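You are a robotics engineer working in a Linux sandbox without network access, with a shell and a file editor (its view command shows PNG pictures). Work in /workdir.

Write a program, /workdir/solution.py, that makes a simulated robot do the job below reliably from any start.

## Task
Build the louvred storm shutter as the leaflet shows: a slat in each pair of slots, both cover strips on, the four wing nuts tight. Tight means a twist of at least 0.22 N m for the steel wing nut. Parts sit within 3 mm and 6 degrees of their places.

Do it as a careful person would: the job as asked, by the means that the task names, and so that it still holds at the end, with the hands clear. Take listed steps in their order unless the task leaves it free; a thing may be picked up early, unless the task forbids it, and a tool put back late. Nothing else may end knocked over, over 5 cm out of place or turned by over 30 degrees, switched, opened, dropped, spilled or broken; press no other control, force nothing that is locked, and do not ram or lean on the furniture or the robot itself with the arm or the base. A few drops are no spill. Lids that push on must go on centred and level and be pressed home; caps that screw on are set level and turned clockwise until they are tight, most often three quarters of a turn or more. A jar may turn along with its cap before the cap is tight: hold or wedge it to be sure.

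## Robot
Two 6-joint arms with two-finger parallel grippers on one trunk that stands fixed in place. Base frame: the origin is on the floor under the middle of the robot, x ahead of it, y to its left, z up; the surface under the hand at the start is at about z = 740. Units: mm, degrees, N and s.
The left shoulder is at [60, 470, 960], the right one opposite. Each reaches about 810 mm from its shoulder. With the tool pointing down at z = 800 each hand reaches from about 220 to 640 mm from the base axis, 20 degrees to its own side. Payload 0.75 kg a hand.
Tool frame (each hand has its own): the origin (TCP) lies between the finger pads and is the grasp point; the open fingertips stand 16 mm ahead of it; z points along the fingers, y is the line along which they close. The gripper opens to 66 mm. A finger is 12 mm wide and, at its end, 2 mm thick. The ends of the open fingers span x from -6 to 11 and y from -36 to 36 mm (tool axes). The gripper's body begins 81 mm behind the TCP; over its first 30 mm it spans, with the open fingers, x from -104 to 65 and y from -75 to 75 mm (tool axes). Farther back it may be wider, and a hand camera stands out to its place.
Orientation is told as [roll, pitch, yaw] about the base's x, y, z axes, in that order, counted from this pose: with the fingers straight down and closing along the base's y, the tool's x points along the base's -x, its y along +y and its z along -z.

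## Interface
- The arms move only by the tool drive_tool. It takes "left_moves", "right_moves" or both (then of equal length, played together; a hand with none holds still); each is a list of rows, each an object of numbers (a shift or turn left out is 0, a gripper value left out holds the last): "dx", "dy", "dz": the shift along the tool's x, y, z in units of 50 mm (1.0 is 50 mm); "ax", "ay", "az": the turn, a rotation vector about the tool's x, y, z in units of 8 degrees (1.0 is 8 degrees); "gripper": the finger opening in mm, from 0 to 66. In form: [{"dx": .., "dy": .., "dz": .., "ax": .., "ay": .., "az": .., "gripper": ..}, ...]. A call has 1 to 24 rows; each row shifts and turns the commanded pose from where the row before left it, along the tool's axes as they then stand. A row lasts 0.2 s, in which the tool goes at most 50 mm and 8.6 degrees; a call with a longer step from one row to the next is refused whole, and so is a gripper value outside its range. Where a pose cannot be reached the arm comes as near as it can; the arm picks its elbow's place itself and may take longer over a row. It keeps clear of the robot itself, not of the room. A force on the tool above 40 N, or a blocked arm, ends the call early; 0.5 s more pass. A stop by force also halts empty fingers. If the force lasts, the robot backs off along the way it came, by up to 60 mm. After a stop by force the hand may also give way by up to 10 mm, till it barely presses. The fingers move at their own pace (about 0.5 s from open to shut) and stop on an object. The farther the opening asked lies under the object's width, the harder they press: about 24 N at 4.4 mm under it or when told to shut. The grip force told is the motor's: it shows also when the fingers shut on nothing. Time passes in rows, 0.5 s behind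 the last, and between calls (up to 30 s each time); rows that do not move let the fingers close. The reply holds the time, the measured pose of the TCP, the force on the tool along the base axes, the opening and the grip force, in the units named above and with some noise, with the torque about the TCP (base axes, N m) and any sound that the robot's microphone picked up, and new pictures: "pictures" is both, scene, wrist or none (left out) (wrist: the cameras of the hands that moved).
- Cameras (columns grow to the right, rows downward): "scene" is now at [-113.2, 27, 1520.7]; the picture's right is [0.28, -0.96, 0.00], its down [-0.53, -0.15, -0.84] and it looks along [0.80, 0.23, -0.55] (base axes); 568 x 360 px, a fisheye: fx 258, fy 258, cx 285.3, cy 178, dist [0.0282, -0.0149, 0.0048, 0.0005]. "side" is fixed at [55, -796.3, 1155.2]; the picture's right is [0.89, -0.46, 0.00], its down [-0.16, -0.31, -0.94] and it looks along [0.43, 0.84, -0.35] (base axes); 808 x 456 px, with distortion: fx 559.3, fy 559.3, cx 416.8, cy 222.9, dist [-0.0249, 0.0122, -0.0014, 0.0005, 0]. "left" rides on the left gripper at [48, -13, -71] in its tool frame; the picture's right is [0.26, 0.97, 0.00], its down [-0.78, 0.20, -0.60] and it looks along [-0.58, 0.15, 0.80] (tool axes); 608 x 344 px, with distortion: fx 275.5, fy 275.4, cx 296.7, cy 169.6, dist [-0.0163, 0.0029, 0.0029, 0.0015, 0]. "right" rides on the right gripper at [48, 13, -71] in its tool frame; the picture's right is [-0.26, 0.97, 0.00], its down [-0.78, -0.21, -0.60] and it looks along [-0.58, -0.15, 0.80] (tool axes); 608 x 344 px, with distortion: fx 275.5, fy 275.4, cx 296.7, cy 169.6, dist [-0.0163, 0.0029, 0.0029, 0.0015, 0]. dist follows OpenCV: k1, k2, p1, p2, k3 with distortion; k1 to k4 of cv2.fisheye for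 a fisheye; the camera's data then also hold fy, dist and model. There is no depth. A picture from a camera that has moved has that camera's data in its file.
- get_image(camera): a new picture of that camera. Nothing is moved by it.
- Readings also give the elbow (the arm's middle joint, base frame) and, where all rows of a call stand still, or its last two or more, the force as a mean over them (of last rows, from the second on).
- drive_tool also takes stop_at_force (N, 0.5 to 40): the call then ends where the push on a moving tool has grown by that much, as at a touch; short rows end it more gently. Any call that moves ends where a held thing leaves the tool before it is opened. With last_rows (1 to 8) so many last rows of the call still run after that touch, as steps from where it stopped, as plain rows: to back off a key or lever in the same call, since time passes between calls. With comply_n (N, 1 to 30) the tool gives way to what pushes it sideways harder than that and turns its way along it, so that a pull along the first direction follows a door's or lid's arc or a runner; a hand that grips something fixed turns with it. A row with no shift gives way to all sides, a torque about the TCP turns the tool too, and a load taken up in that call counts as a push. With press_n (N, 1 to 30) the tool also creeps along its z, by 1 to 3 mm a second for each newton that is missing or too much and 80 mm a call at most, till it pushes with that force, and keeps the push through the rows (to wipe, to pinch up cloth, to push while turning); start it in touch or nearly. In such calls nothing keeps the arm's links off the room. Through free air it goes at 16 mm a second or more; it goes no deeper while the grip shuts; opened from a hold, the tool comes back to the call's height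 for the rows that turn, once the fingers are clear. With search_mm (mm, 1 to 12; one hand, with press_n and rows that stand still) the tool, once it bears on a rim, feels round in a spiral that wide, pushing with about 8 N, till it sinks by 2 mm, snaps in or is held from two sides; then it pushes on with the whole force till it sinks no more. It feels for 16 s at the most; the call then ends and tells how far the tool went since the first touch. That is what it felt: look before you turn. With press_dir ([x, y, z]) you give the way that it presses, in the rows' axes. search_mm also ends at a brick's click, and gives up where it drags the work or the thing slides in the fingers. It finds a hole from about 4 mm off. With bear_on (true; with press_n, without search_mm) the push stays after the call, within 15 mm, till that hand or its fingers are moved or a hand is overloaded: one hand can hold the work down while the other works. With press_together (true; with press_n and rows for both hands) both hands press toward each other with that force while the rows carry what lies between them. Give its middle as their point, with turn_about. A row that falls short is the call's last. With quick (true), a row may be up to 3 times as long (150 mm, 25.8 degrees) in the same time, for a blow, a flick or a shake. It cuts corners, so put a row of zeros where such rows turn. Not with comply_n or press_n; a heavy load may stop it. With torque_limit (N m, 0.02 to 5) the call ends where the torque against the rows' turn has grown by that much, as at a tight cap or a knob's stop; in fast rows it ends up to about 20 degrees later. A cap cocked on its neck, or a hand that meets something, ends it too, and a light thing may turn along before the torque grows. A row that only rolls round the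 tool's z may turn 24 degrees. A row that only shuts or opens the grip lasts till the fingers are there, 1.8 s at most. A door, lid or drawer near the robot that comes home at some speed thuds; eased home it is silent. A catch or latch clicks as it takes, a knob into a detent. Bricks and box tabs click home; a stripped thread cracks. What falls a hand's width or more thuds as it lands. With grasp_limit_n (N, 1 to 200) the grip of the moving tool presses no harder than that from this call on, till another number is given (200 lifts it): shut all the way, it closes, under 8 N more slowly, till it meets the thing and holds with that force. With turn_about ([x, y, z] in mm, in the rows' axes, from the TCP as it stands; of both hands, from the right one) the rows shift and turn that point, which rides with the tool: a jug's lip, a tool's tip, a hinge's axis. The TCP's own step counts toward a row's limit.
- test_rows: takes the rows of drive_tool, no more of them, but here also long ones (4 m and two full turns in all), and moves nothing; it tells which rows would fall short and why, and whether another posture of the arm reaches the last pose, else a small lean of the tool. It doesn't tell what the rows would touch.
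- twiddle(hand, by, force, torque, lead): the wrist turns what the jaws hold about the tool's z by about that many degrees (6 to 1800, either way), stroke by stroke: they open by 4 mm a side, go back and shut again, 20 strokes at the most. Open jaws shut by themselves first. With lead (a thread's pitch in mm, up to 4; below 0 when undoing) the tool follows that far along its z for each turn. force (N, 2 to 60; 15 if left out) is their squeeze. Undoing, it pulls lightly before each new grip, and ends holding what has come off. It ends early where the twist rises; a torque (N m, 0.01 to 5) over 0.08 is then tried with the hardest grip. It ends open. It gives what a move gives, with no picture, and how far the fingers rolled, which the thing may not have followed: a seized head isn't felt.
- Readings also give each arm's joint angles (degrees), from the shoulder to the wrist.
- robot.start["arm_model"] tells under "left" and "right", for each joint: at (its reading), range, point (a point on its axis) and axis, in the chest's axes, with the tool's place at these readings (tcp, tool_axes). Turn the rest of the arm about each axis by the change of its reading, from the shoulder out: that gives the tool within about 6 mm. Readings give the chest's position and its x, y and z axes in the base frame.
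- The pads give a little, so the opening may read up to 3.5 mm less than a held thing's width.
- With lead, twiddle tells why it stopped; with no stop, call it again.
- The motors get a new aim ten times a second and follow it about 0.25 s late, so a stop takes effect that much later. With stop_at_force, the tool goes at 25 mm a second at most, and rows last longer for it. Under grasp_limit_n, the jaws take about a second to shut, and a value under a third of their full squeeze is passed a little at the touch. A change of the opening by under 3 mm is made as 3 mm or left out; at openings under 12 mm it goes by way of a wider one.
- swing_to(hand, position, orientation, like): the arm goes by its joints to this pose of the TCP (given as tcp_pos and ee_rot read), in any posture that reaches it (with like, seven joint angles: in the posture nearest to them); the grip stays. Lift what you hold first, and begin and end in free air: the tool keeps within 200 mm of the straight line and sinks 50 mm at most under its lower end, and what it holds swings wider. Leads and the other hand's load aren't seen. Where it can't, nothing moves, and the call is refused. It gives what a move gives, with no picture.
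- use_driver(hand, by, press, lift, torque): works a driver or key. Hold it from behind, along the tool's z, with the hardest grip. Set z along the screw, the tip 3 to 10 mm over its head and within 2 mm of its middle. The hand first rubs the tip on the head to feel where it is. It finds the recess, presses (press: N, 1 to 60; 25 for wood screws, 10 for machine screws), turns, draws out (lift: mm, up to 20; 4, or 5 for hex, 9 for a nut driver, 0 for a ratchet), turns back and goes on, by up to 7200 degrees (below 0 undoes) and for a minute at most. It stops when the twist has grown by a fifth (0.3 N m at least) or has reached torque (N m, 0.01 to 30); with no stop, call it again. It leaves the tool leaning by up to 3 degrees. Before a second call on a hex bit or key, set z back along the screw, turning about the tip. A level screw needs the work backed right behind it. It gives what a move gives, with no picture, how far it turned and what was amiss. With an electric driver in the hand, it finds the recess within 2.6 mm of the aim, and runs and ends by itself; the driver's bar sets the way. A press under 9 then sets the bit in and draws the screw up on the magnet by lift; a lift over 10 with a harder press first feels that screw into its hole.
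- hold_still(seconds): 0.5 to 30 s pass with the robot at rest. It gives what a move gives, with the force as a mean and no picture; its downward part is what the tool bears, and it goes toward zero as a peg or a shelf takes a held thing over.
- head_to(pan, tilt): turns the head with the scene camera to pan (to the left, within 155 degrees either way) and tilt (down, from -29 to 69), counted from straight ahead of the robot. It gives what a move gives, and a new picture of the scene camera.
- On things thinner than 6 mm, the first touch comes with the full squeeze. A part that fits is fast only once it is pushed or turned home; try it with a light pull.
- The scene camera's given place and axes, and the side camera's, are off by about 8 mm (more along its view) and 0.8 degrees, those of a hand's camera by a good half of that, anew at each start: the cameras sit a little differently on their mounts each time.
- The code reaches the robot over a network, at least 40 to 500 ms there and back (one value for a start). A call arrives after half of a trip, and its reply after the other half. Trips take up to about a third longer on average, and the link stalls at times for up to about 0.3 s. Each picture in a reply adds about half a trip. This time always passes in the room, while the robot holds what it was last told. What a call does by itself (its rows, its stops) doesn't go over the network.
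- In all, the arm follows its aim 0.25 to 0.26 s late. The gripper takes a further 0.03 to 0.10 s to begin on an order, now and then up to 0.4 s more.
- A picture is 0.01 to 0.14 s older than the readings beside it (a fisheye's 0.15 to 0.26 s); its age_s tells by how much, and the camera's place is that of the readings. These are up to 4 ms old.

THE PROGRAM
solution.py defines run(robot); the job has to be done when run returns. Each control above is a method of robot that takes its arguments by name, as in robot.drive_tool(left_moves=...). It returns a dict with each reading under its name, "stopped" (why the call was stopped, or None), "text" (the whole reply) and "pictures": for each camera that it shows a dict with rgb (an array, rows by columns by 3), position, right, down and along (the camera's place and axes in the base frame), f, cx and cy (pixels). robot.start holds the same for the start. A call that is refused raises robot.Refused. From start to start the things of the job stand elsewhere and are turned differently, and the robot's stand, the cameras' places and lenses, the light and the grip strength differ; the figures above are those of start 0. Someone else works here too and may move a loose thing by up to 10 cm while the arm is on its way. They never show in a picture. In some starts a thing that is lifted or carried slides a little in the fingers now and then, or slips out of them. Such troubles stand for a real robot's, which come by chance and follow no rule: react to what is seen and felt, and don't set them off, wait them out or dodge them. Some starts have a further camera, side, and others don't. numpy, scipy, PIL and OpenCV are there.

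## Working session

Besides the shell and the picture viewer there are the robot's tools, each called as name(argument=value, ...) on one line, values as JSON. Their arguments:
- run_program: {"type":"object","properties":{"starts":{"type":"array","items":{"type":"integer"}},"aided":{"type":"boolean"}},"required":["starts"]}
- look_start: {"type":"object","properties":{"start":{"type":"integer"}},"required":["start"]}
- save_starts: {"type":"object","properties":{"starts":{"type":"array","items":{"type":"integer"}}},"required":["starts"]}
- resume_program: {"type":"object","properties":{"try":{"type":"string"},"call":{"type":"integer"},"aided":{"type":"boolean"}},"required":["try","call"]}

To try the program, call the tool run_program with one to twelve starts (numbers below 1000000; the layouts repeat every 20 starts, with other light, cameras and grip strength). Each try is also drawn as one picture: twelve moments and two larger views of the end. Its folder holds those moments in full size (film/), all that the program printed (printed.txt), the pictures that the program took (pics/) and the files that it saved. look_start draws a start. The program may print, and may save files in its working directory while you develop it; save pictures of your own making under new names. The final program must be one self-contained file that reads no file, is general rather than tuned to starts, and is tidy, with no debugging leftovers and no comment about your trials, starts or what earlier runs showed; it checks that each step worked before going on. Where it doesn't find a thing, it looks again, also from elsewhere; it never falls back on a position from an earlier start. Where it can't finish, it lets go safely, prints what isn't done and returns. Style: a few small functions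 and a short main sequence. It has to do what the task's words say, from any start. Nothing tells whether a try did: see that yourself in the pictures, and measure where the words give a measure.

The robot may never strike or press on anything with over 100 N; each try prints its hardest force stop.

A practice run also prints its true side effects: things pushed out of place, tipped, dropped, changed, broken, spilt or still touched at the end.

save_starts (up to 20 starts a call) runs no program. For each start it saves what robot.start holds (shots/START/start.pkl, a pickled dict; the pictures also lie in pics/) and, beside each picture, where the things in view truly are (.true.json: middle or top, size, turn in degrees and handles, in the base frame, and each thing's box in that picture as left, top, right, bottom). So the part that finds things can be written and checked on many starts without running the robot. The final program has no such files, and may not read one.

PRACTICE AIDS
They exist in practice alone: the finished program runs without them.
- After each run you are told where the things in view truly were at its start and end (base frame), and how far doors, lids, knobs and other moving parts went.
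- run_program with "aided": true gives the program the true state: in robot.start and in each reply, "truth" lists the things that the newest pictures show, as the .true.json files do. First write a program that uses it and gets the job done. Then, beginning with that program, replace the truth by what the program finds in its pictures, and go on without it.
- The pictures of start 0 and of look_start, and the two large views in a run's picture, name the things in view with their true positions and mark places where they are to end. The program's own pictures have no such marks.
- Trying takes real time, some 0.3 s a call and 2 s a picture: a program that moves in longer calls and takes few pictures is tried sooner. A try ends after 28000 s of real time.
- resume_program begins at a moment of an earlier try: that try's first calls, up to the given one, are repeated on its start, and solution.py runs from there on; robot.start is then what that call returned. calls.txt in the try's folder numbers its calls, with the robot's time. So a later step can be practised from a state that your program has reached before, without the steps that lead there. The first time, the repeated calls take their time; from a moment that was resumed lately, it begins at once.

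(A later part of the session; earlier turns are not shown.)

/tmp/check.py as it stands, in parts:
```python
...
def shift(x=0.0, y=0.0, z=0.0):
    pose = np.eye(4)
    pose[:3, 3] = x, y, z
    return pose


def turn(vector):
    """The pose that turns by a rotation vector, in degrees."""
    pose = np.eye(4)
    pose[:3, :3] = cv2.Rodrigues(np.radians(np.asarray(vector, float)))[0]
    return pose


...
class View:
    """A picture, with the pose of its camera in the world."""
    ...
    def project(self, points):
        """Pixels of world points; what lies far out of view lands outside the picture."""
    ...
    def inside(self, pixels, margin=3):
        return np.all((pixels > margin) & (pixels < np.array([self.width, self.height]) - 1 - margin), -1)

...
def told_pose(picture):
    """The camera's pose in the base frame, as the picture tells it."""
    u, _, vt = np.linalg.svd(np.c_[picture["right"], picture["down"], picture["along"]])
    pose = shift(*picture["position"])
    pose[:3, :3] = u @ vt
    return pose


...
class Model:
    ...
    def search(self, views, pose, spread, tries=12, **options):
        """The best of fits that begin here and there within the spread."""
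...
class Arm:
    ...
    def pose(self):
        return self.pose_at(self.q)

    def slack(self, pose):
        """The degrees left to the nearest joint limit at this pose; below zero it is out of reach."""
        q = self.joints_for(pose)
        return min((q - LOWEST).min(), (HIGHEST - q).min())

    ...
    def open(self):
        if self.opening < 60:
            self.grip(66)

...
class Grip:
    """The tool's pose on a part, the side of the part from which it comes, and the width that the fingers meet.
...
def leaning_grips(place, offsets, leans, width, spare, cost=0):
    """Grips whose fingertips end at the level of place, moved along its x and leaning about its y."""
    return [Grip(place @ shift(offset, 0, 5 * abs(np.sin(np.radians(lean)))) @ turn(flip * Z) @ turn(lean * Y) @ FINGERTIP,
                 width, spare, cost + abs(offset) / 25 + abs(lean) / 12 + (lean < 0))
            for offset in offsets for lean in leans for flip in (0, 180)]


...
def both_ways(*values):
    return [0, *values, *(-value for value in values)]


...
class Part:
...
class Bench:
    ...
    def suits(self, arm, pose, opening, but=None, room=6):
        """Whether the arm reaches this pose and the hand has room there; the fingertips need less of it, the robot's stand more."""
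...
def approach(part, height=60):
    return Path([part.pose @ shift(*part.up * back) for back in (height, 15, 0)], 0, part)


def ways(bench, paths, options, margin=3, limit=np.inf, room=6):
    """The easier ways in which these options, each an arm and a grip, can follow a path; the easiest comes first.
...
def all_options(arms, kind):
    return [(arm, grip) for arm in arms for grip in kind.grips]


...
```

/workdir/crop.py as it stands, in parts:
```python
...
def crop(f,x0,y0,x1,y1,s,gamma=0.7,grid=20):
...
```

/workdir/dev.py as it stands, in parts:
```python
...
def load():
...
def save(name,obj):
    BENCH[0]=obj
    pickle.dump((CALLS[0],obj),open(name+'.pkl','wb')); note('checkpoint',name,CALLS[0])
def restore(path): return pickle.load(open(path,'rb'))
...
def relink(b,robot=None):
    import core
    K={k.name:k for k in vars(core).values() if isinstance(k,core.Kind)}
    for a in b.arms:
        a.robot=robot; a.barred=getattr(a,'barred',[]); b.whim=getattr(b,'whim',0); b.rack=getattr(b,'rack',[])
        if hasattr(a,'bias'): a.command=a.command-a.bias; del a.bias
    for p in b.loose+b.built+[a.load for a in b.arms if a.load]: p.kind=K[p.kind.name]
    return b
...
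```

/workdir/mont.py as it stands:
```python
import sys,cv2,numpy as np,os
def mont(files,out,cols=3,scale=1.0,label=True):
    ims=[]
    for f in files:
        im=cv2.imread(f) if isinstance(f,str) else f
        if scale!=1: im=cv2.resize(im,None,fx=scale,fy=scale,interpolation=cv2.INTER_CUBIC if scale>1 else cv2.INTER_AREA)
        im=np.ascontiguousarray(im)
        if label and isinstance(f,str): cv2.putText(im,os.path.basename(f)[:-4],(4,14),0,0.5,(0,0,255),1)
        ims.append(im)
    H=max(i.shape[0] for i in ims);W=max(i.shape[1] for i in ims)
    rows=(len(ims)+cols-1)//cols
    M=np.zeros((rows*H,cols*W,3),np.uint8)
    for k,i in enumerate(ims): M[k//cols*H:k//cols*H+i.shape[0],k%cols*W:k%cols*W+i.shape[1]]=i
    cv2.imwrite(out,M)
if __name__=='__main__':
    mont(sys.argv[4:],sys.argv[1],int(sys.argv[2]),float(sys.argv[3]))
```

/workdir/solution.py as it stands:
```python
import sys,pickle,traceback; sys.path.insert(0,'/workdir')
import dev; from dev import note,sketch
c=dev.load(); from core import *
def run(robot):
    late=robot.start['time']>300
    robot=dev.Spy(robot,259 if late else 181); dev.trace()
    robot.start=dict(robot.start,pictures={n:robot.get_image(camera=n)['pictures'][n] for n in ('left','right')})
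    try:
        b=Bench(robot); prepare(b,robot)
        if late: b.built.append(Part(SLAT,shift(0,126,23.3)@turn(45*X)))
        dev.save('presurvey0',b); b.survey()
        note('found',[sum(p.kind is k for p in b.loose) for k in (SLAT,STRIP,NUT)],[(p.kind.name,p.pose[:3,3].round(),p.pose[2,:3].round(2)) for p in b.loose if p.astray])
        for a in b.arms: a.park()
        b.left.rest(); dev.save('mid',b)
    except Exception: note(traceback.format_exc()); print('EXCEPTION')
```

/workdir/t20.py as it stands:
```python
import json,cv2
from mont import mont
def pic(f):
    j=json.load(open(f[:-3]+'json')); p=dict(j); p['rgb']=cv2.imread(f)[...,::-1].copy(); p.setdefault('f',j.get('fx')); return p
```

resume_program(try="042_start99", call=181)

```text
start 99: the program ran to its end; ended at 502 s after 178 calls; force stops 0; side effects: none; picture: runs/043_start99/film.png
truly, at the start (base frame, mm): white louvre slat middle [475.0, 514.0, 772.0], turned -60.0 degrees; white louvre slat middle [489.0, 491.0, 772.0], turned -60.0 degrees; white louvre slat middle [502.0, 468.0, 772.0], turned -60.0 degrees; white louvre slat middle [516.0, 444.0, 772.0], turned -60.0 degrees; white louvre slat middle [530.0, 421.0, 772.0], turned -60.0 degrees; white louvre slat middle [544.0, 398.0, 772.0], turned -60.0 degrees; white louvre slat middle [557.0, 374.0, 772.0], turned -60.0 degrees; white louvre slat middle [571.0, 351.0, 772.0], turned -60.0 degrees; yellow cover strip middle [426.0, -405.0, 746.0], turned 88.0 degrees; yellow cover strip middle [703.0, -288.0, 746.0], turned -172.0 degrees; steel wing nut middle [598.0, -372.0, 750.0], turned -88.0 degrees; steel wing nut middle [363.0, -446.0, 750.0], turned 107.0 degrees; steel wing nut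 middle [515.0, -369.0, 750.0], turned 144.0 degrees; steel wing nut middle [652.0, -446.0, 750.0], turned -28.0 degrees; wooden slat holder middle [523.0, 433.0, 751.0], turned -60.0 degrees; teal shutter frame middle [540.0, 50.0, 772.0], turned -90.0 degrees
truly, at the end (base frame, mm): white louvre slat middle [475.0, 514.0, 772.0], turned -60.0 degrees; white louvre slat middle [489.0, 491.0, 772.0], turned -60.0 degrees; white louvre slat middle [502.0, 468.0, 772.0], turned -60.0 degrees; white louvre slat middle [516.0, 445.0, 772.0], turned -60.0 degrees; white louvre slat middle [530.0, 421.0, 772.0], turned -60.0 degrees; white louvre slat middle [543.0, 398.0, 772.0], turned -60.0 degrees; white louvre slat middle [557.0, 375.0, 772.0], turned -60.0 degrees; white louvre slat middle [579.0, 319.0, 756.0], turned 120.0 degrees; yellow cover strip middle [426.0, -405.0, 746.0], turned 88.0 degrees; yellow cover strip middle [703.0, -288.0, 746.0], turned -172.0 degrees; steel wing nut middle [598.0, -372.0, 750.0], turned -88.0 degrees; steel wing nut middle [363.0, -446.0, 750.0], turned 107.0 degrees; steel wing nut middle [515.0, -369.0, 750.0], turned 144.0 degrees; steel wing nut middle [652.0, -446.0, 750.0], turned -28.0 degrees
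```

resume_program(try="042_start93", call=259)

```text
start 93: the program ran to its end; ended at 647 s after 176 calls; force stops 0; side effects: none; picture: runs/044_start93/film.png
truly, at the start (base frame, mm): white louvre slat middle [355.0, 406.0, 772.0], turned -84.0 degrees; white louvre slat middle [357.0, 379.0, 772.0], turned -84.0 degrees; white louvre slat middle [360.0, 352.0, 772.0], turned -84.0 degrees; white louvre slat middle [363.0, 325.0, 772.0], turned -84.0 degrees; white louvre slat middle [366.0, 298.0, 772.0], turned -84.0 degrees; white louvre slat middle [369.0, 271.0, 772.0], turned -84.0 degrees; white louvre slat middle [372.0, 244.0, 772.0], turned -84.0 degrees; white louvre slat middle [375.0, 218.0, 772.0], turned -84.0 degrees; yellow cover strip middle [418.0, -298.0, 746.0], turned 2.0 degrees; yellow cover strip middle [473.0, -384.0, 746.0], turned 6.0 degrees; steel wing nut middle [592.0, -473.0, 750.0], turned 139.0 degrees; steel wing nut middle [244.0, -96.0, 750.0], turned -76.0 degrees; steel wing nut middle [251.0, -398.0, 750.0], turned -26.0 degrees; steel wing nut middle [599.0, -163.0, 750.0], turned -113.0 degrees; wooden slat holder middle [365.0, 312.0, 751.0], turned -84.0 degrees; teal shutter frame middle [440.0, -50.0, 772.0], turned -90.0 degrees
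truly, at the end (base frame, mm): white louvre slat middle [355.0, 405.0, 772.0], turned -84.0 degrees; white louvre slat middle [358.0, 379.0, 772.0], turned -84.0 degrees; white louvre slat middle [360.0, 352.0, 772.0], turned -84.0 degrees; white louvre slat middle [363.0, 325.0, 772.0], turned -84.0 degrees; white louvre slat middle [366.0, 298.0, 772.0], turned -84.0 degrees; white louvre slat middle [369.0, 271.0, 772.0], turned -84.0 degrees; white louvre slat middle [356.0, 171.0, 754.0], turned -90.0 degrees; white louvre slat middle [439.0, 76.0, 763.0], turned -90.0 degrees; yellow cover strip middle [418.0, -298.0, 746.0], turned 2.0 degrees; yellow cover strip middle [473.0, -384.0, 746.0], turned 6.0 degrees; steel wing nut middle [592.0, -473.0, 750.0], turned 139.0 degrees; steel wing nut middle [244.0, -96.0, 750.0], turned -76.0 degrees; steel wing nut middle [251.0, -398.0, 750.0], turned -26.0 degrees; steel wing nut middle [599.0, -163.0, 750.0], turned -113.0 degrees; wooden slat holder middle [365.0, 312.0, 751.0], turned -84.0 degrees
```

```bash
cd /workdir && cp final_v9.py solution.py && for r in 043_start99 044_start93; do echo == $r; grep -v "calib" runs/$r/log.txt | tail -22 | cut -c1-220; tail -2 runs/$r/calls.txt; ls runs/$r | tr '\n' ' '; done
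```

```text
== 043_start99
[186] leaflet [167.97  -8.69   0.77] 0.8
[235] [-0.68  0.4  -0.46  3.98 -2.71 -4.68] [-15.38   1.75  -0.3    0.19  -0.17  -0.3 ] [-0.96  0.3   6.75 -0.3   0.24  0.09]
[285] [ 0.63 -0.36 -0.11 -2.04  0.19 -2.13] [ 0.24  5.47 -0.51 -0.14  0.38  0.28] [-1.28  3.87 -1.22 -0.77 -0.07 -0.09]
[285] checkpoint presurvey0 285
[356]   rival slat [ 38.79 271.07  32.  ] -149.66 up [0. 0. 1.] 113 0.22 0.31 False True
[356]   rival slat [ 39.03 269.08  15.51] -149.62 up [-0.    0.81  0.58] 317 0.99 1.0 True True
[356]   rival slat [ 39.02 269.08  15.51] -149.62 up [-0.    0.81  0.58] 317 0.99 1.0 True True
[356] inspect slat [ 38.38 269.1   14.44] True [ 39.03 269.08  15.51]
[356] found [8, 2, 4] [('slat', array([ 39., 269.,  16.]), array([-0.  ,  0.81,  0.58]))]
[359] checkpoint mid 359
358 500.7 s drive_tool
359 501.8 s hold_still
calls.txt film film.png log.txt mid.pkl pics presurvey0.pkl printed.txt sk0356_1.jpg sk0356_1.pkl sk0356_2.jpg sk0356_2.pkl solution.py trace.txt == 044_start93
[264] leaflet [211.79 -41.1    3.7 ] 1.72
[312] [ 0.22  0.21 -0.32 -0.34 -0.86  5.53] [-7.9   4.96 -0.86 -0.14  0.    0.1 ] [  1.76   0.71 -10.32   0.01  -0.13  -0.03]
[363] [-0.65  0.49 -0.21  3.45  0.04 -2.16] [-0.9   2.2  -0.57  0.14 -0.4  -0.29] [ 4.17  0.59  1.61 -0.58 -0.08 -0.18]
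[363] checkpoint presurvey0 363
[432]   rival slat [-76.81 221.47  32.  ] -0.22 up [-0.  0.  1.] 99 0.25 0.27 False True
[432]   rival slat [-83.09 221.33  13.64] 179.76 up [0.   0.88 0.47] 253 0.62 0.67 True True
[432]   rival slat [-83.11 221.33  13.62] 179.76 up [0.   0.88 0.47] 252 0.61 0.66 True True
[432] inspect slat [-81.88 222.24  11.48] True [-83.09 221.33  13.64]
[432] found [7, 2, 4] [('slat', array([-83., 221.,  14.]), array([0.  , 0.88, 0.47]))]
[435] checkpoint mid 435
434 646.2 s drive_tool
435 647.3 s hold_still
calls.txt film film.png log.txt mid.pkl pics presurvey0.pkl printed.txt sk0432_1.jpg sk0432_1.pkl sk0432_2.jpg sk0432_2.pkl solution.py trace.txt 
```

```bash
cd /workdir && python - <<'E'
import re
for s in (94,92):
    rows=[l.split() for l in open(f'runs/042_start{s}/calls.txt') if l[0].isdigit()]
    # surveys: runs of >=18 consecutive (d,h,g)
    seq=''.join(r[3][0] for r in rows)
    print(s,[(m.start()+1,m.end(),rows[m.start()][1]) for m in re.finditer(r'(d{1,3}hg){21,}',seq)])
E
ls runs | grep -E "start(14|34|54|74)$"; for r in $(ls -d runs/*start{14,34,54} 2>/dev/null | tail -3); do echo == $r; grep -h "found\|FAILED\|inspect" $r/log.txt | cut -c1-200 | tail; done
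```

```text
94 [(4, 172, '11.7'), (1672, 1750, '3418.7'), (1752, 1891, '3598.0'), (1893, 1965, '3849.3')]
92 [(4, 172, '11.3'), (1286, 1355, '2079.8'), (1495, 1564, '2415.2')]
034_start34
035_start54
039_start14
== runs/034_start34
[2290] found [0, 0, 0]
[2290] FAILED fit_nut (-108, 120) no wing nut is within reach
[2352] found [0, 0, 0]
[2352] FAILED fit_nut (-108, 120) no wing nut is within reach
[2414] found [0, 0, 0]
[2414] FAILED fit_nut (-108, 120) no wing nut is within reach
[2476] found [0, 0, 0]
[2476] FAILED fit_nut (-108, 120) no wing nut is within reach
[2538] found [0, 0, 0]
[2538] FAILED fit_nut (-108, 120) no wing nut is within reach
== runs/035_start54
[1536] FAILED fit_strip -108 no cover strip is within reach
[1598] found [0, 1, 4]
[1598] FAILED fit_strip -108 no cover strip is within reach
[1598] FAILED fit_strip -108 no cover strip is within reach
[1660] found [0, 0, 4]
[1660] FAILED fit_strip -108 no cover strip is within reach
[1722] found [0, 0, 4]
[1722] FAILED fit_strip -108 no cover strip is within reach
[1784] found [0, 0, 4]
[1784] FAILED fit_strip -108 no cover strip is within reach
== runs/039_start14
[164] found [8, 2, 4] []
[270] FAILED fit_slat 90 the slat does not enter its slots
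```

View /workdir/runs/042_start94/film.png

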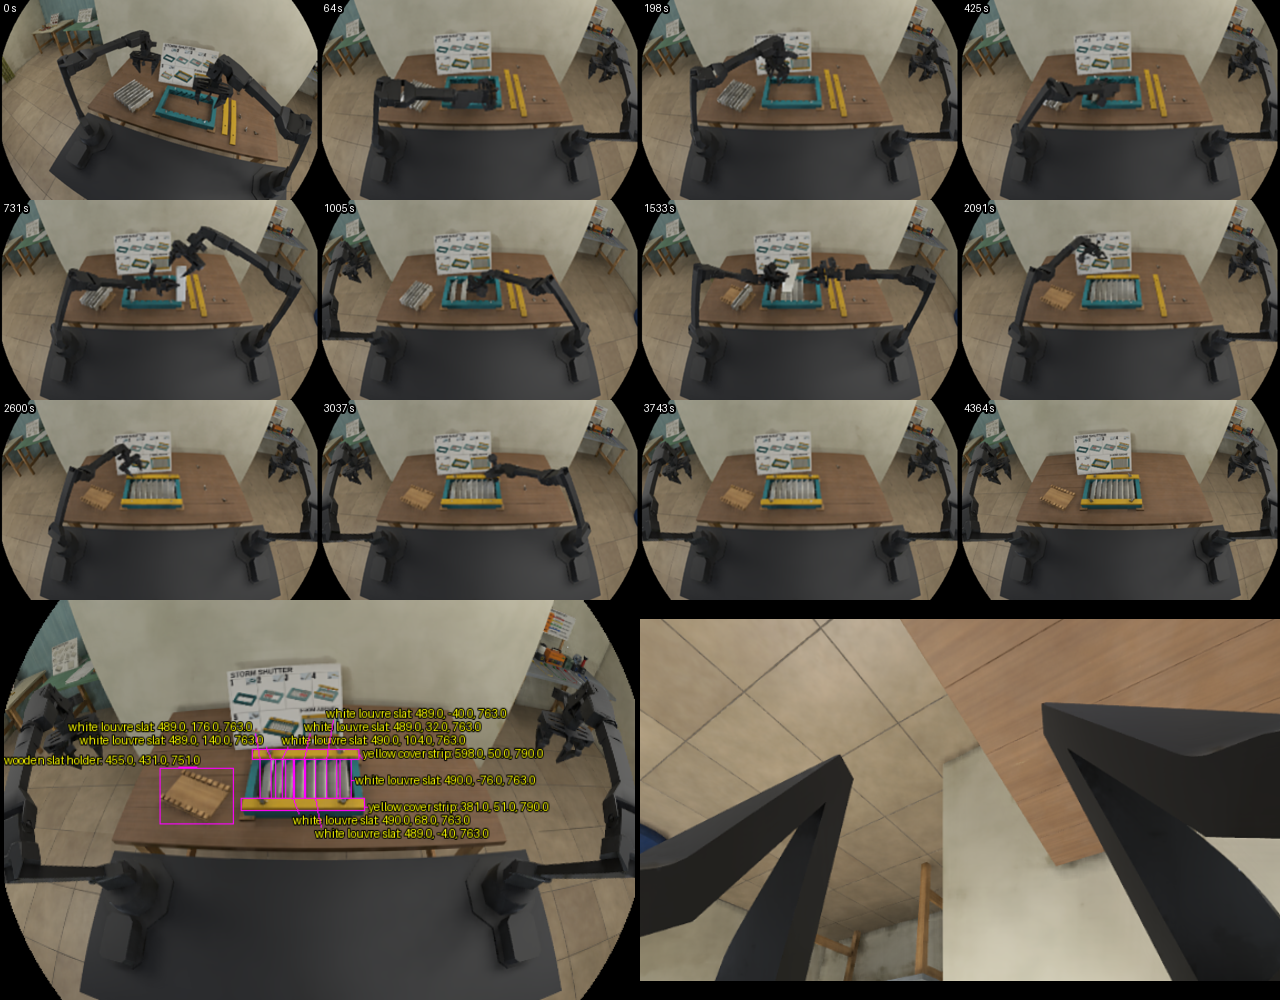

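```bash
cd /workdir && python - <<'E'
from PIL import Image, ImageDraw
import glob,re,json,numpy as np,sys
sys.path.insert(0,'.')
import dev; c=dev.load(); from core import *
from t20 import pic
fs=sorted(glob.glob('runs/042_start94/pics/*.png'),key=lambda f:int(re.search(r'/(\d+)_\w+.png',f)[1]))
out=[]
for f in fs:
    n=int(re.search(r'/(\d+)_\w+.png',f)[1])
    if (n<200 or n>1700) and 'scene' not in f and 'side' not in f:
        p=pic(f); v=View(p,told_pose(p)); u=v.project(np.array([765,-312,750.]))
        if v.inside(u,-10): out.append((n,f,u,norm(v.pose[:3,3]-[765,-312,750])))
print([(n,int(d)) for n,f,u,d in out])
W=200
im=Image.new('RGB',(W*9,W*((len(out)+8)//9)))
for i,(n,f,u,d) in enumerate(out):
    t=Image.open(f).crop((int(u[0])-50,int(u[1])-50,int(u[0])+50,int(u[1])+50)).resize((W,W),Image.BICUBIC); ImageDraw.Draw(t).text((2,2),f'{n} {int(d)}',fill=(255,0,0)); im.paste(t,(i%9*W,i//9*W))
im.save('v/a.png')
E
```

```text
[(0, 708), (8, 832), (11, 864), (15, 747), (23, 898), (33, 710), (41, 780), (59, 491), (71, 473), (78, 684), (110, 395), (117, 584), (120, 621), (164, 684), (183, 443), (187, 456), (190, 564), (1792, 680), (1810, 444), (1813, 450), (1816, 568), (1824, 160), (1829, 225), (1866, 679), (1884, 443), (1887, 453), (1890, 562), (1897, 192), (1902, 212), (1939, 693), (1957, 441), (1960, 455), (1963, 551), (1971, 162), (1977, 200), (2013, 677), (2032, 446), (2035, 457), (2038, 561), (2046, 184), (2052, 193), (2058, 126), (2076, 595), (2080, 655), (2103, 558), (2207, 556)]
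```

View /workdir/v/a.png

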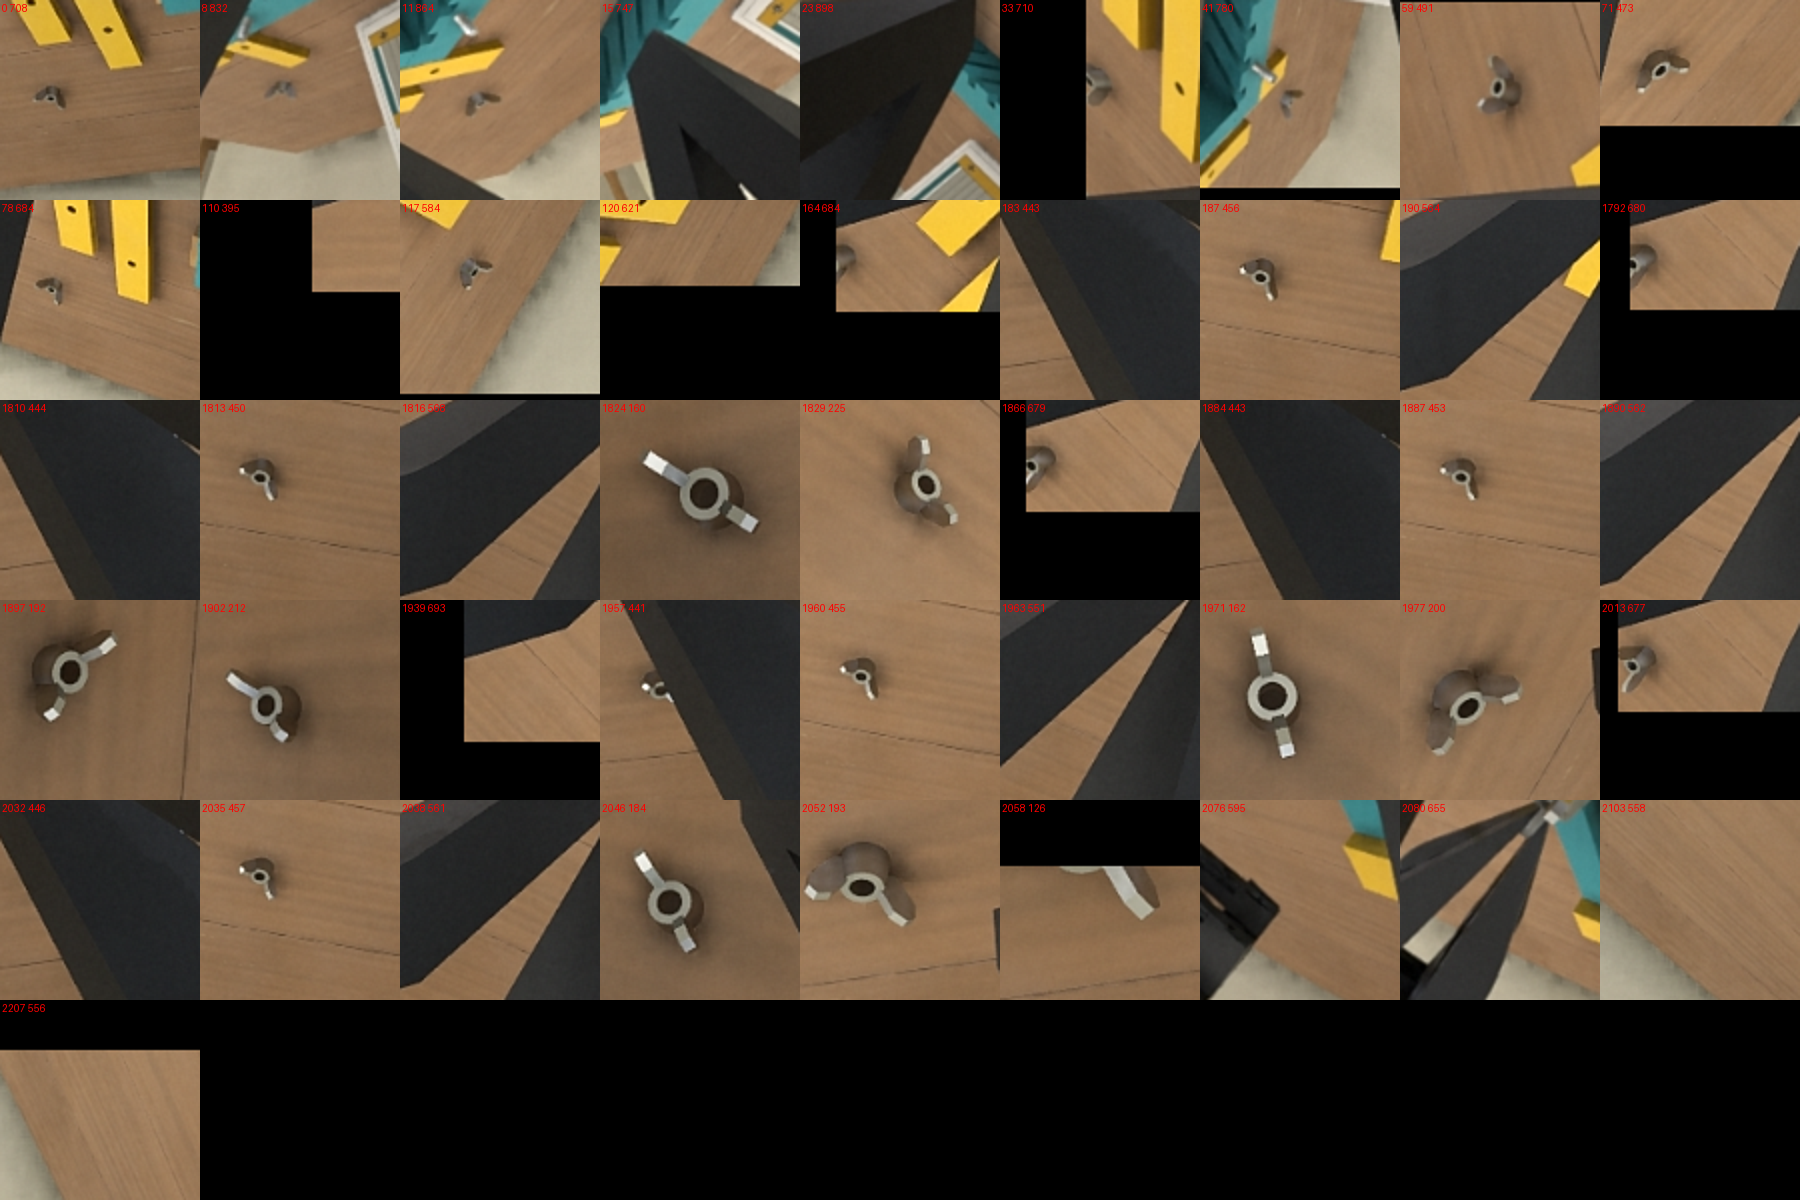

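```bash
cd /workdir && export OMP_NUM_THREADS=1 OPENBLAS_NUM_THREADS=1 && cat > t80.py <<'E'
import sys; sys.path.insert(0,'.')
import dev; c=dev.load(); from core import *
n,b=dev.restore('runs/039_start14/step9.pkl'); dev.relink(b)
print(b.right.base[:3,3], b.right.zero)
b.loose=[]
for d in (-10,0,5,10,20,30):
  row=[]
  for yaw in (48,0,20,70,90,110,135,160):
    p=Part(NUT,shift(275+d,-362,0)@turn(yaw*Z)); b.loose=[p]
    best=max((min(b.right.slack(q@g.pose) for q in approach(p).poses),i) for i,g in enumerate(NUT.grips) if g.side is Z)
    w=list(ways(b,[approach(p)],all_options(b.arms,NUT),room=1))
    row.append(f'{best[0]:5.1f}/{len(w):2d}')
  print(d,' '.join(row))
E
python t80.py; python - <<'E'
import json,glob,numpy as np
for s in range(20):
    ns={}
    for x in glob.glob(f'/workdir/shots/{s}/**/*.true.json',recursive=True):
        d=json.load(open(x)); d=d if isinstance(d,list) else d.get('things',[])
        for t in d:
            if 'nut' in t['name']: ns[tuple(np.round(t['centre'][:2]))]=t['yaw']
    print(s,sorted(int(np.hypot(k[0]-60,k[1]+470)) for k in ns))
E
```

```text
[-440.08 -520.21  219.92] [ 0.04  0.51 -0.34  0.18 -2.67 -3.56]
-10   4.7/ 2   5.4/ 3   5.9/ 2   0.9/ 0   1.7/ 0   2.7/ 0   0.8/ 0   5.3/ 3
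0   1.8/ 0   4.5/ 1   3.3/ 1  -2.4/ 0  -1.9/ 0  -0.8/ 0  -2.3/ 0   2.9/ 0
5   1.8/ 0   3.3/ 0   3.2/ 1  -4.4/ 0  -4.2/ 0  -2.8/ 0  -4.2/ 0   1.6/ 0
10   1.9/ 0   2.2/ 0   2.8/ 0  -6.8/ 0  -7.2/ 0  -5.5/ 0  -6.4/ 0   2.2/ 0
20  -0.4/ 0   0.5/ 0   0.0/ 0 -11.4/ 0 -11.4/ 0 -11.4/ 0 -11.4/ 0  -0.8/ 0
30  -4.0/ 0  -2.9/ 0  -3.4/ 0 -11.4/ 0 -11.4/ 0 -11.4/ 0 -11.4/ 0  -3.5/ 0
0 [291, 320, 448, 526]
1 [289, 335, 426, 555]
2 [461, 472, 493, 561]
3 [251, 290, 378, 511]
4 [192, 248, 427, 449]
5 [238, 324, 417, 586]
6 [374, 468, 550, 690]
7 [283, 352, 450, 561]
8 [228, 248, 357, 396]
9 [368, 421, 486, 539]
10 [296, 373, 425, 604]
11 [330, 422, 464]
12 [304, 312, 394, 664]
13 [204, 416, 531, 620]
14 [365, 387, 491, 722]
15 [224, 412, 549, 581]
16 [200, 247, 310, 571]
17 [229, 522, 563, 604]
18 [237, 345, 603, 616]
19 [303, 466, 546, 591]
```

```bash
cd /workdir && export OMP_NUM_THREADS=1 OPENBLAS_NUM_THREADS=1 && cat ed.py && cat > t81.py <<'E'
import sys; sys.path.insert(0,'.')
import dev; c=dev.load(); from core import *
n,b=dev.restore('runs/039_start14/step9.pkl'); dev.relink(b)
def wg(leans,skews):
    grips = []
    for wing, lean, flip in itertools.product((0, 180), leans, (0, 180)):
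        inner_corner = shift(-2.5, 0, 9) if lean < 0 else shift(-3 - lean / 21, 0, 3 + lean / 6.3)
        place, tool = turn(wing * Z) @ shift(15), inner_corner @ turn(lean * Y) @ shift(5) @ turn(flip * Z) @ FINGERTIP
        for skew in skews:
            g=Grip(place @ turn(skew * Z) @ tool, 3.5, 10 + abs(skew) / 7, 0, place @ tool); g.tag=f'w{lean}/{skew}'; grips.append(g)
    return grips
def tips(leans,skews):
    out=[]
    for l in leans:
      for s in skews:
        for g in leaning_grips(turn((90+s) * Z) @ shift(z=7), [0], [l], 38, 12, 14): g.tag=f't{l}/{s}'; out.append(g)
    return out
for name,gs in (('now',wg(range(-35,50,7),both_ways(16,32))+tips(both_ways(14,28,42),[0])),
   ('tips54',wg(range(-35,50,7),both_ways(16,32))+tips(both_ways(14,28,42,54),[0])),
   ('tips54 wing56',wg(range(-35,57,7),both_ways(16,32))+tips(both_ways(14,28,42,54),[0])),
   ('tips54 skew15',wg(range(-35,50,7),both_ways(16,32))+tips(both_ways(14,28,42,54),both_ways(15)))):
  print(name)
  for d in (0,15,30):
    row=[]
    for yaw in (48,0,20,35,60,70,90,110,135,160):
        p=Part(NUT,shift(275+d,-362,0)@turn(yaw*Z)); b.loose=[p]
        ok=[(min(b.right.slack(q@g.pose) for q in approach(p).poses),g.tag) for g in gs if b.right.slack(p.pose@g.pose)>0 and b.suits(b.right,p.pose@g.pose,g.opening,p,1)]
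        best=max(ok,default=(-9,''))
        row.append(f'{best[0]:5.1f} {best[1]:8s}')
    print(d,' '.join(row))
E
python t81.py
```

```text
def sub(f,a,b):
    s=open(f).read(); assert s.count(a)==1,(f,a,s.count(a)); open(f,'w').write(s.replace(a,b))
def cut(f,a,b,new):
    s=open(f).read(); i=s.index(a); j=s.index(b,i+1) if b else len(s); open(f,'w').write(s[:i]+new+s[j:])
A,B,C,D,E,F,G,H,Zm=('src/'+n+'.py' for n in 'a_base b_parts c_vision d_arm e_calib f_bench g_handling h_steps z_main'.split())
now
0   1.8 w42/-32    4.1 w49/0      3.3 w42/0      3.0 w42/-16    1.9 w49/-32   -9.0           -9.0           -9.0           -9.0            2.5 w49/16  
15  -9.0           -9.0           -9.0           -9.0           -9.0           -9.0           -9.0           -9.0           -9.0           -9.0         
30  -9.0           -9.0           -9.0           -9.0           -9.0           -9.0           -9.0           -9.0           -9.0           -9.0         
tips54
0   1.8 w42/-32    4.1 w49/0      3.3 w42/0      3.0 w42/-16    1.9 w49/-32   -9.0           -9.0           -9.0           -9.0            2.5 w49/16  
15  -9.0           -9.0           -9.0           -9.0           -9.0           -9.0           -9.0           -9.0           -9.0           -9.0         
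30  -9.0           -9.0           -9.0           -9.0           -9.0           -9.0           -9.0           -9.0           -9.0           -9.0         
tips54 wing56
0   1.8 w42/-32    4.1 w49/0      3.3 w42/0      3.0 w42/-16    1.9 w49/-32   -9.0           -9.0           -9.0           -9.0            2.5 w49/16  
15  -9.0           -9.0           -9.0           -9.0           -9.0           -9.0           -9.0           -9.0           -9.0           -9.0         
30  -9.0           -9.0           -9.0           -9.0           -9.0           -9.0           -9.0           -9.0           -9.0           -9.0         
tips54 skew15
0   1.8 w42/-32    4.1 w49/0      3.3 w42/0      3.0 w42/-16    1.9 w49/-32   -9.0           -9.0           -9.0           -9.0            2.5 w49/16  
15  -9.0           -9.0           -9.0           -9.0           -9.0           -9.0           -9.0           -9.0           -9.0           -9.0         
30  -9.0           -9.0           -9.0           -9.0           -9.0           -9.0           -9.0           -9.0           -9.0           -9.0         
```

```bash
cd /workdir && awk '($1>1255 && $1<1290) || ($1>1468 && $1<1499)' runs/042_start92/calls.txt | awk '{printf "%s:%s:%s ", $1,$2,substr($4,1,1)}'; echo; ls runs/042_start92/film; python - <<'E'
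from PIL import Image, ImageDraw
import glob,re
num=lambda f:int(re.search(r'/(\d+)_\w+.png',f)[1])
fs=sorted(glob.glob('runs/042_start92/pics/*.png'),key=num)
print([f.split('/')[-1][:-4] for f in fs if 1150<num(f)<1650])
E
grep -h "blocked" runs/0{38,39,40}*/log.txt | cut -c1-200; grep -l "blocked" runs/0{38,39,40}*/log.txt
```

```text
1256:2036.1:d 1257:2036.9:d 1258:2037.8:d 1259:2038.6:d 1260:2039.4:d 1261:2040.3:d 1262:2041.1:d 1263:2041.9:d 1264:2042.7:d 1265:2043.7:d 1266:2045.1:d 1267:2050.5:d 1268:2051.8:d 1269:2052.6:d 1270:2053.4:d 1271:2054.2:d 1272:2059.7:d 1273:2060.7:d 1274:2061.8:d 1275:2062.6:d 1276:2063.5:d 1277:2064.3:d 1278:2065.1:d 1279:2065.9:d 1280:2066.8:d 1281:2068.0:d 1282:2073.2:d 1283:2074.4:d 1284:2075.2:d 1285:2078.8:d 1286:2079.8:d 1287:2081.2:d 1288:2083.7:d 1289:2084.8:h 1469:2376.0:d 1470:2376.8:d 1471:2378.0:d 1472:2383.4:d 1473:2384.2:d 1474:2385.5:d 1475:2390.9:d 1476:2391.7:d 1477:2392.6:d 1478:2393.6:d 1479:2394.4:d 1480:2395.2:d 1481:2396.1:d 1482:2396.9:d 1483:2397.8:d 1484:2398.6:d 1485:2399.6:d 1486:2401.0:d 1487:2406.5:d 1488:2407.3:d 1489:2408.5:d 1490:2409.4:d 1491:2410.2:d 1492:2411.1:d 1493:2411.9:d 1494:2414.0:d 1495:2415.2:d 1496:2419.1:d 1497:2422.1:d 1498:2423.3:h 
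00_0s.png
01_71s.png
02_157s.png
03_314s.png
04_603s.png
05_832s.png
06_1027s.png
07_1411s.png
08_1929s.png
09_2369s.png
10_2769s.png
11_3144s.png
['1158_left', '1177_right', '1181_right', '1211_left', '1215_left', '1360_left', '1363_left', '1366_left', '1369_left', '1372_left', '1375_left', '1378_left', '1381_left', '1384_left', '1387_left', '1391_right', '1394_right', '1397_right', '1400_right', '1403_right', '1406_right', '1409_right', '1413_right', '1416_right', '1419_right', '1423_left', '1426_left', '1446_left', '1450_left', '1456_right', '1472_left', '1477_left', '1501_right', '1504_right', '1572_left', '1575_left', '1578_left', '1581_left', '1584_left', '1587_left', '1590_left', '1593_left', '1596_left', '1599_left', '1604_right', '1607_right', '1610_right', '1613_right', '1616_right', '1619_right', '1622_right', '1625_right', '1628_right', '1631_right', '1634_right', '1637_right']
[1099] STOP drive_tool stopped in row 22 (left hand): the arm was blocked; the commanded pose is now the measured one
[1099] SHORT left e arm was blocked; the commanded pose is now the measured one
[1099] FAILED fit_nut (108, 120) the left arm is stopped: stopped in row 22 (left hand): the arm was blocked; the commanded pose is now the measured one
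[1205] STOP drive_tool stopped in row 12 (right hand): the arm was blocked; the commanded pose is now the measured one
[1205] SHORT right e arm was blocked; the commanded pose is now the measured one
[1205] FAILED fit_nut (108, -120) the right arm is stopped: stopped in row 12 (right hand): the arm was blocked; the commanded pose is now the measured one
runs/039_start15/log.txt
runs/040_start73/log.txt
```

```bash
cd /workdir && for x in "039_start15 1099" "040_start73 1205"; do set -- $x; echo == $1; awk -v n=$2 '{k=substr($1,2)+0; if (k>n-22 && k<=n) print}' runs/$1/log.txt | cut -c1-200; awk -v n=$2 '{k=substr($1,2)+0; if (k>n-6 && k<=n+1) print}' runs/$1/trace.txt | cut -c1-230; done
```

```text
== 039_start15
[1080]   swing 69 False [ 0.6   0.34 -0.03  0.12 -0.13 -0.18] 16.3 21.1 0.04 [ 2.7 -2.6 -5.4]
[1093]   pinch False 70 [ 1.07 -0.92  3.77]
[1096]   swing 69 False [-0.42  0.92 -3.48 -0.62  0.62 -0.35] 15.0 20.8 0.08 [ 5.5 -5.   1.4]
[1099] STOP drive_tool stopped in row 22 (left hand): the arm was blocked; the commanded pose is now the measured one
[1099] SHORT left e arm was blocked; the commanded pose is now the measured one
[1099] FAILED fit_nut (108, 120) the left arm is stopped: stopped in row 22 (left hand): the arm was blocked; the commanded pose is now the measured one
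[1099] checkpoint presurvey2 1099
[1094] l n2 g0 q[ -42.51 62.92 31.6  1.43 86.31 -134.41] e[ 0.07 0.86 -0.86 -0.14 0.85 0.08] p[107.9 124.8 80. ] low64 F[ 1.1 -1.2 0.4] M[0.04, 0.12, -0.03] o15.8
[1096] l n36 gNone q[-43.12 61.41 34.72 1.56 83.71 140.6 ] e[-0.19 -0.71 1.93 -0.03 -1.56 -0.65] p[104.2 120.2 79.3] low63 F[ 5.5 -5. 1.4] M[0.03, 0.02, 0.08] o15.0
[1097] l n2 g54 q[-43.13 61.28 34.42 1.63 84.19 141.19] e[-0.2 -0.84 1.63 0.04 -1.09 -0.06] p[104.2 120.4 82.2] low66 F[ 3.3 -3.1 -0.1] M[0.02, 0.03, 0.01] o54.0
[1098] l n1 gNone q[-43.14 61.81 34.69 1.65 84.17 141.18] e[-0.43 -1.94 2.66 0.02 -1.39 0.38] p[102.5 122. 75.3] low59 F[-3.6 3.8 0.4] M[-0.02, -0.01, 0.01] o54.0
[1100] l n2 g66 q[-43.27 65.83 28.55 2.45 86.29 2.97] e[ 0.03 0.18 -0.37 -0.1 0.2 -0.36] p[108.3 118.6 65.6] low49 F[-2.3 1.4 -0.1] M[0.02, -0.03, -0.35] o66.0
== 040_start73
[1186]   pinch True 70 [ 0.58 -0.75 -0.49]
[1189]   swing 69 False [ 1.02 -1.44  1.78 -0.02 -0.07 -0.14] 33.0 31.5 0.05 [7.  4.8 0.9]
[1198]   pinch True 70 [ 1.15 -1.16  0.16]
[1201]   swing 69 False [ 0.2  -1.07  3.36  0.17 -0.16 -0.24] 15.5 33.3 0.07 [2.6 2.7 1.6]
[1205] STOP drive_tool stopped in row 12 (right hand): the arm was blocked; the commanded pose is now the measured one
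[1205] SHORT right e arm was blocked; the commanded pose is now the measured one
[1205] FAILED fit_nut (108, -120) the right arm is stopped: stopped in row 12 (right hand): the arm was blocked; the commanded pose is now the measured one
[1205] checkpoint presurvey2 1205
[1201] r n36 gNone q[ 32.64 55.53 47.64 -3.32 77.17 141.25] e[-0.03 0.96 -0.35 0.03 -0.02 -0.39] p[ 107.3 -123. 72.4] low56 F[2.6 2.7 1.6] M[0.02, 0.18, 0.07] o15.5
[1202] r n2 g54 q[ 32.68 55.44 48.07 -3.55 76.79 141.65] e[ 0.01 0.88 0.09 -0.2 -0.39 0.01] p[ 107.1 -123.6 71.1] low55 F[4.5 3.3 0. ] M[-0.01, 0.06, 0.03] o54.5
[1203] r n1 gNone q[ 32.63 55.41 47.41 -3.46 77.54 141.44] e[ 0.4 1.03 0.17 -0.28 0.09 0.26] p[ 107.6 -123.5 74.8] low59 F[-0.9 0.1 -0.3] M[0.0, -0.03, -0.02] o54.5
[1206] r n2 g66 q[ 31.85 55.65 47.92 -2.23 77.47 -105.62] e[ 0.11 -0. 0. -0.37 0.06 -1.2 ] p[ 107.1 -128. 69.9] low53 F[-0.6 -0.1 2.5] M[-0.01, 0.08, -0.31] o66.0
```

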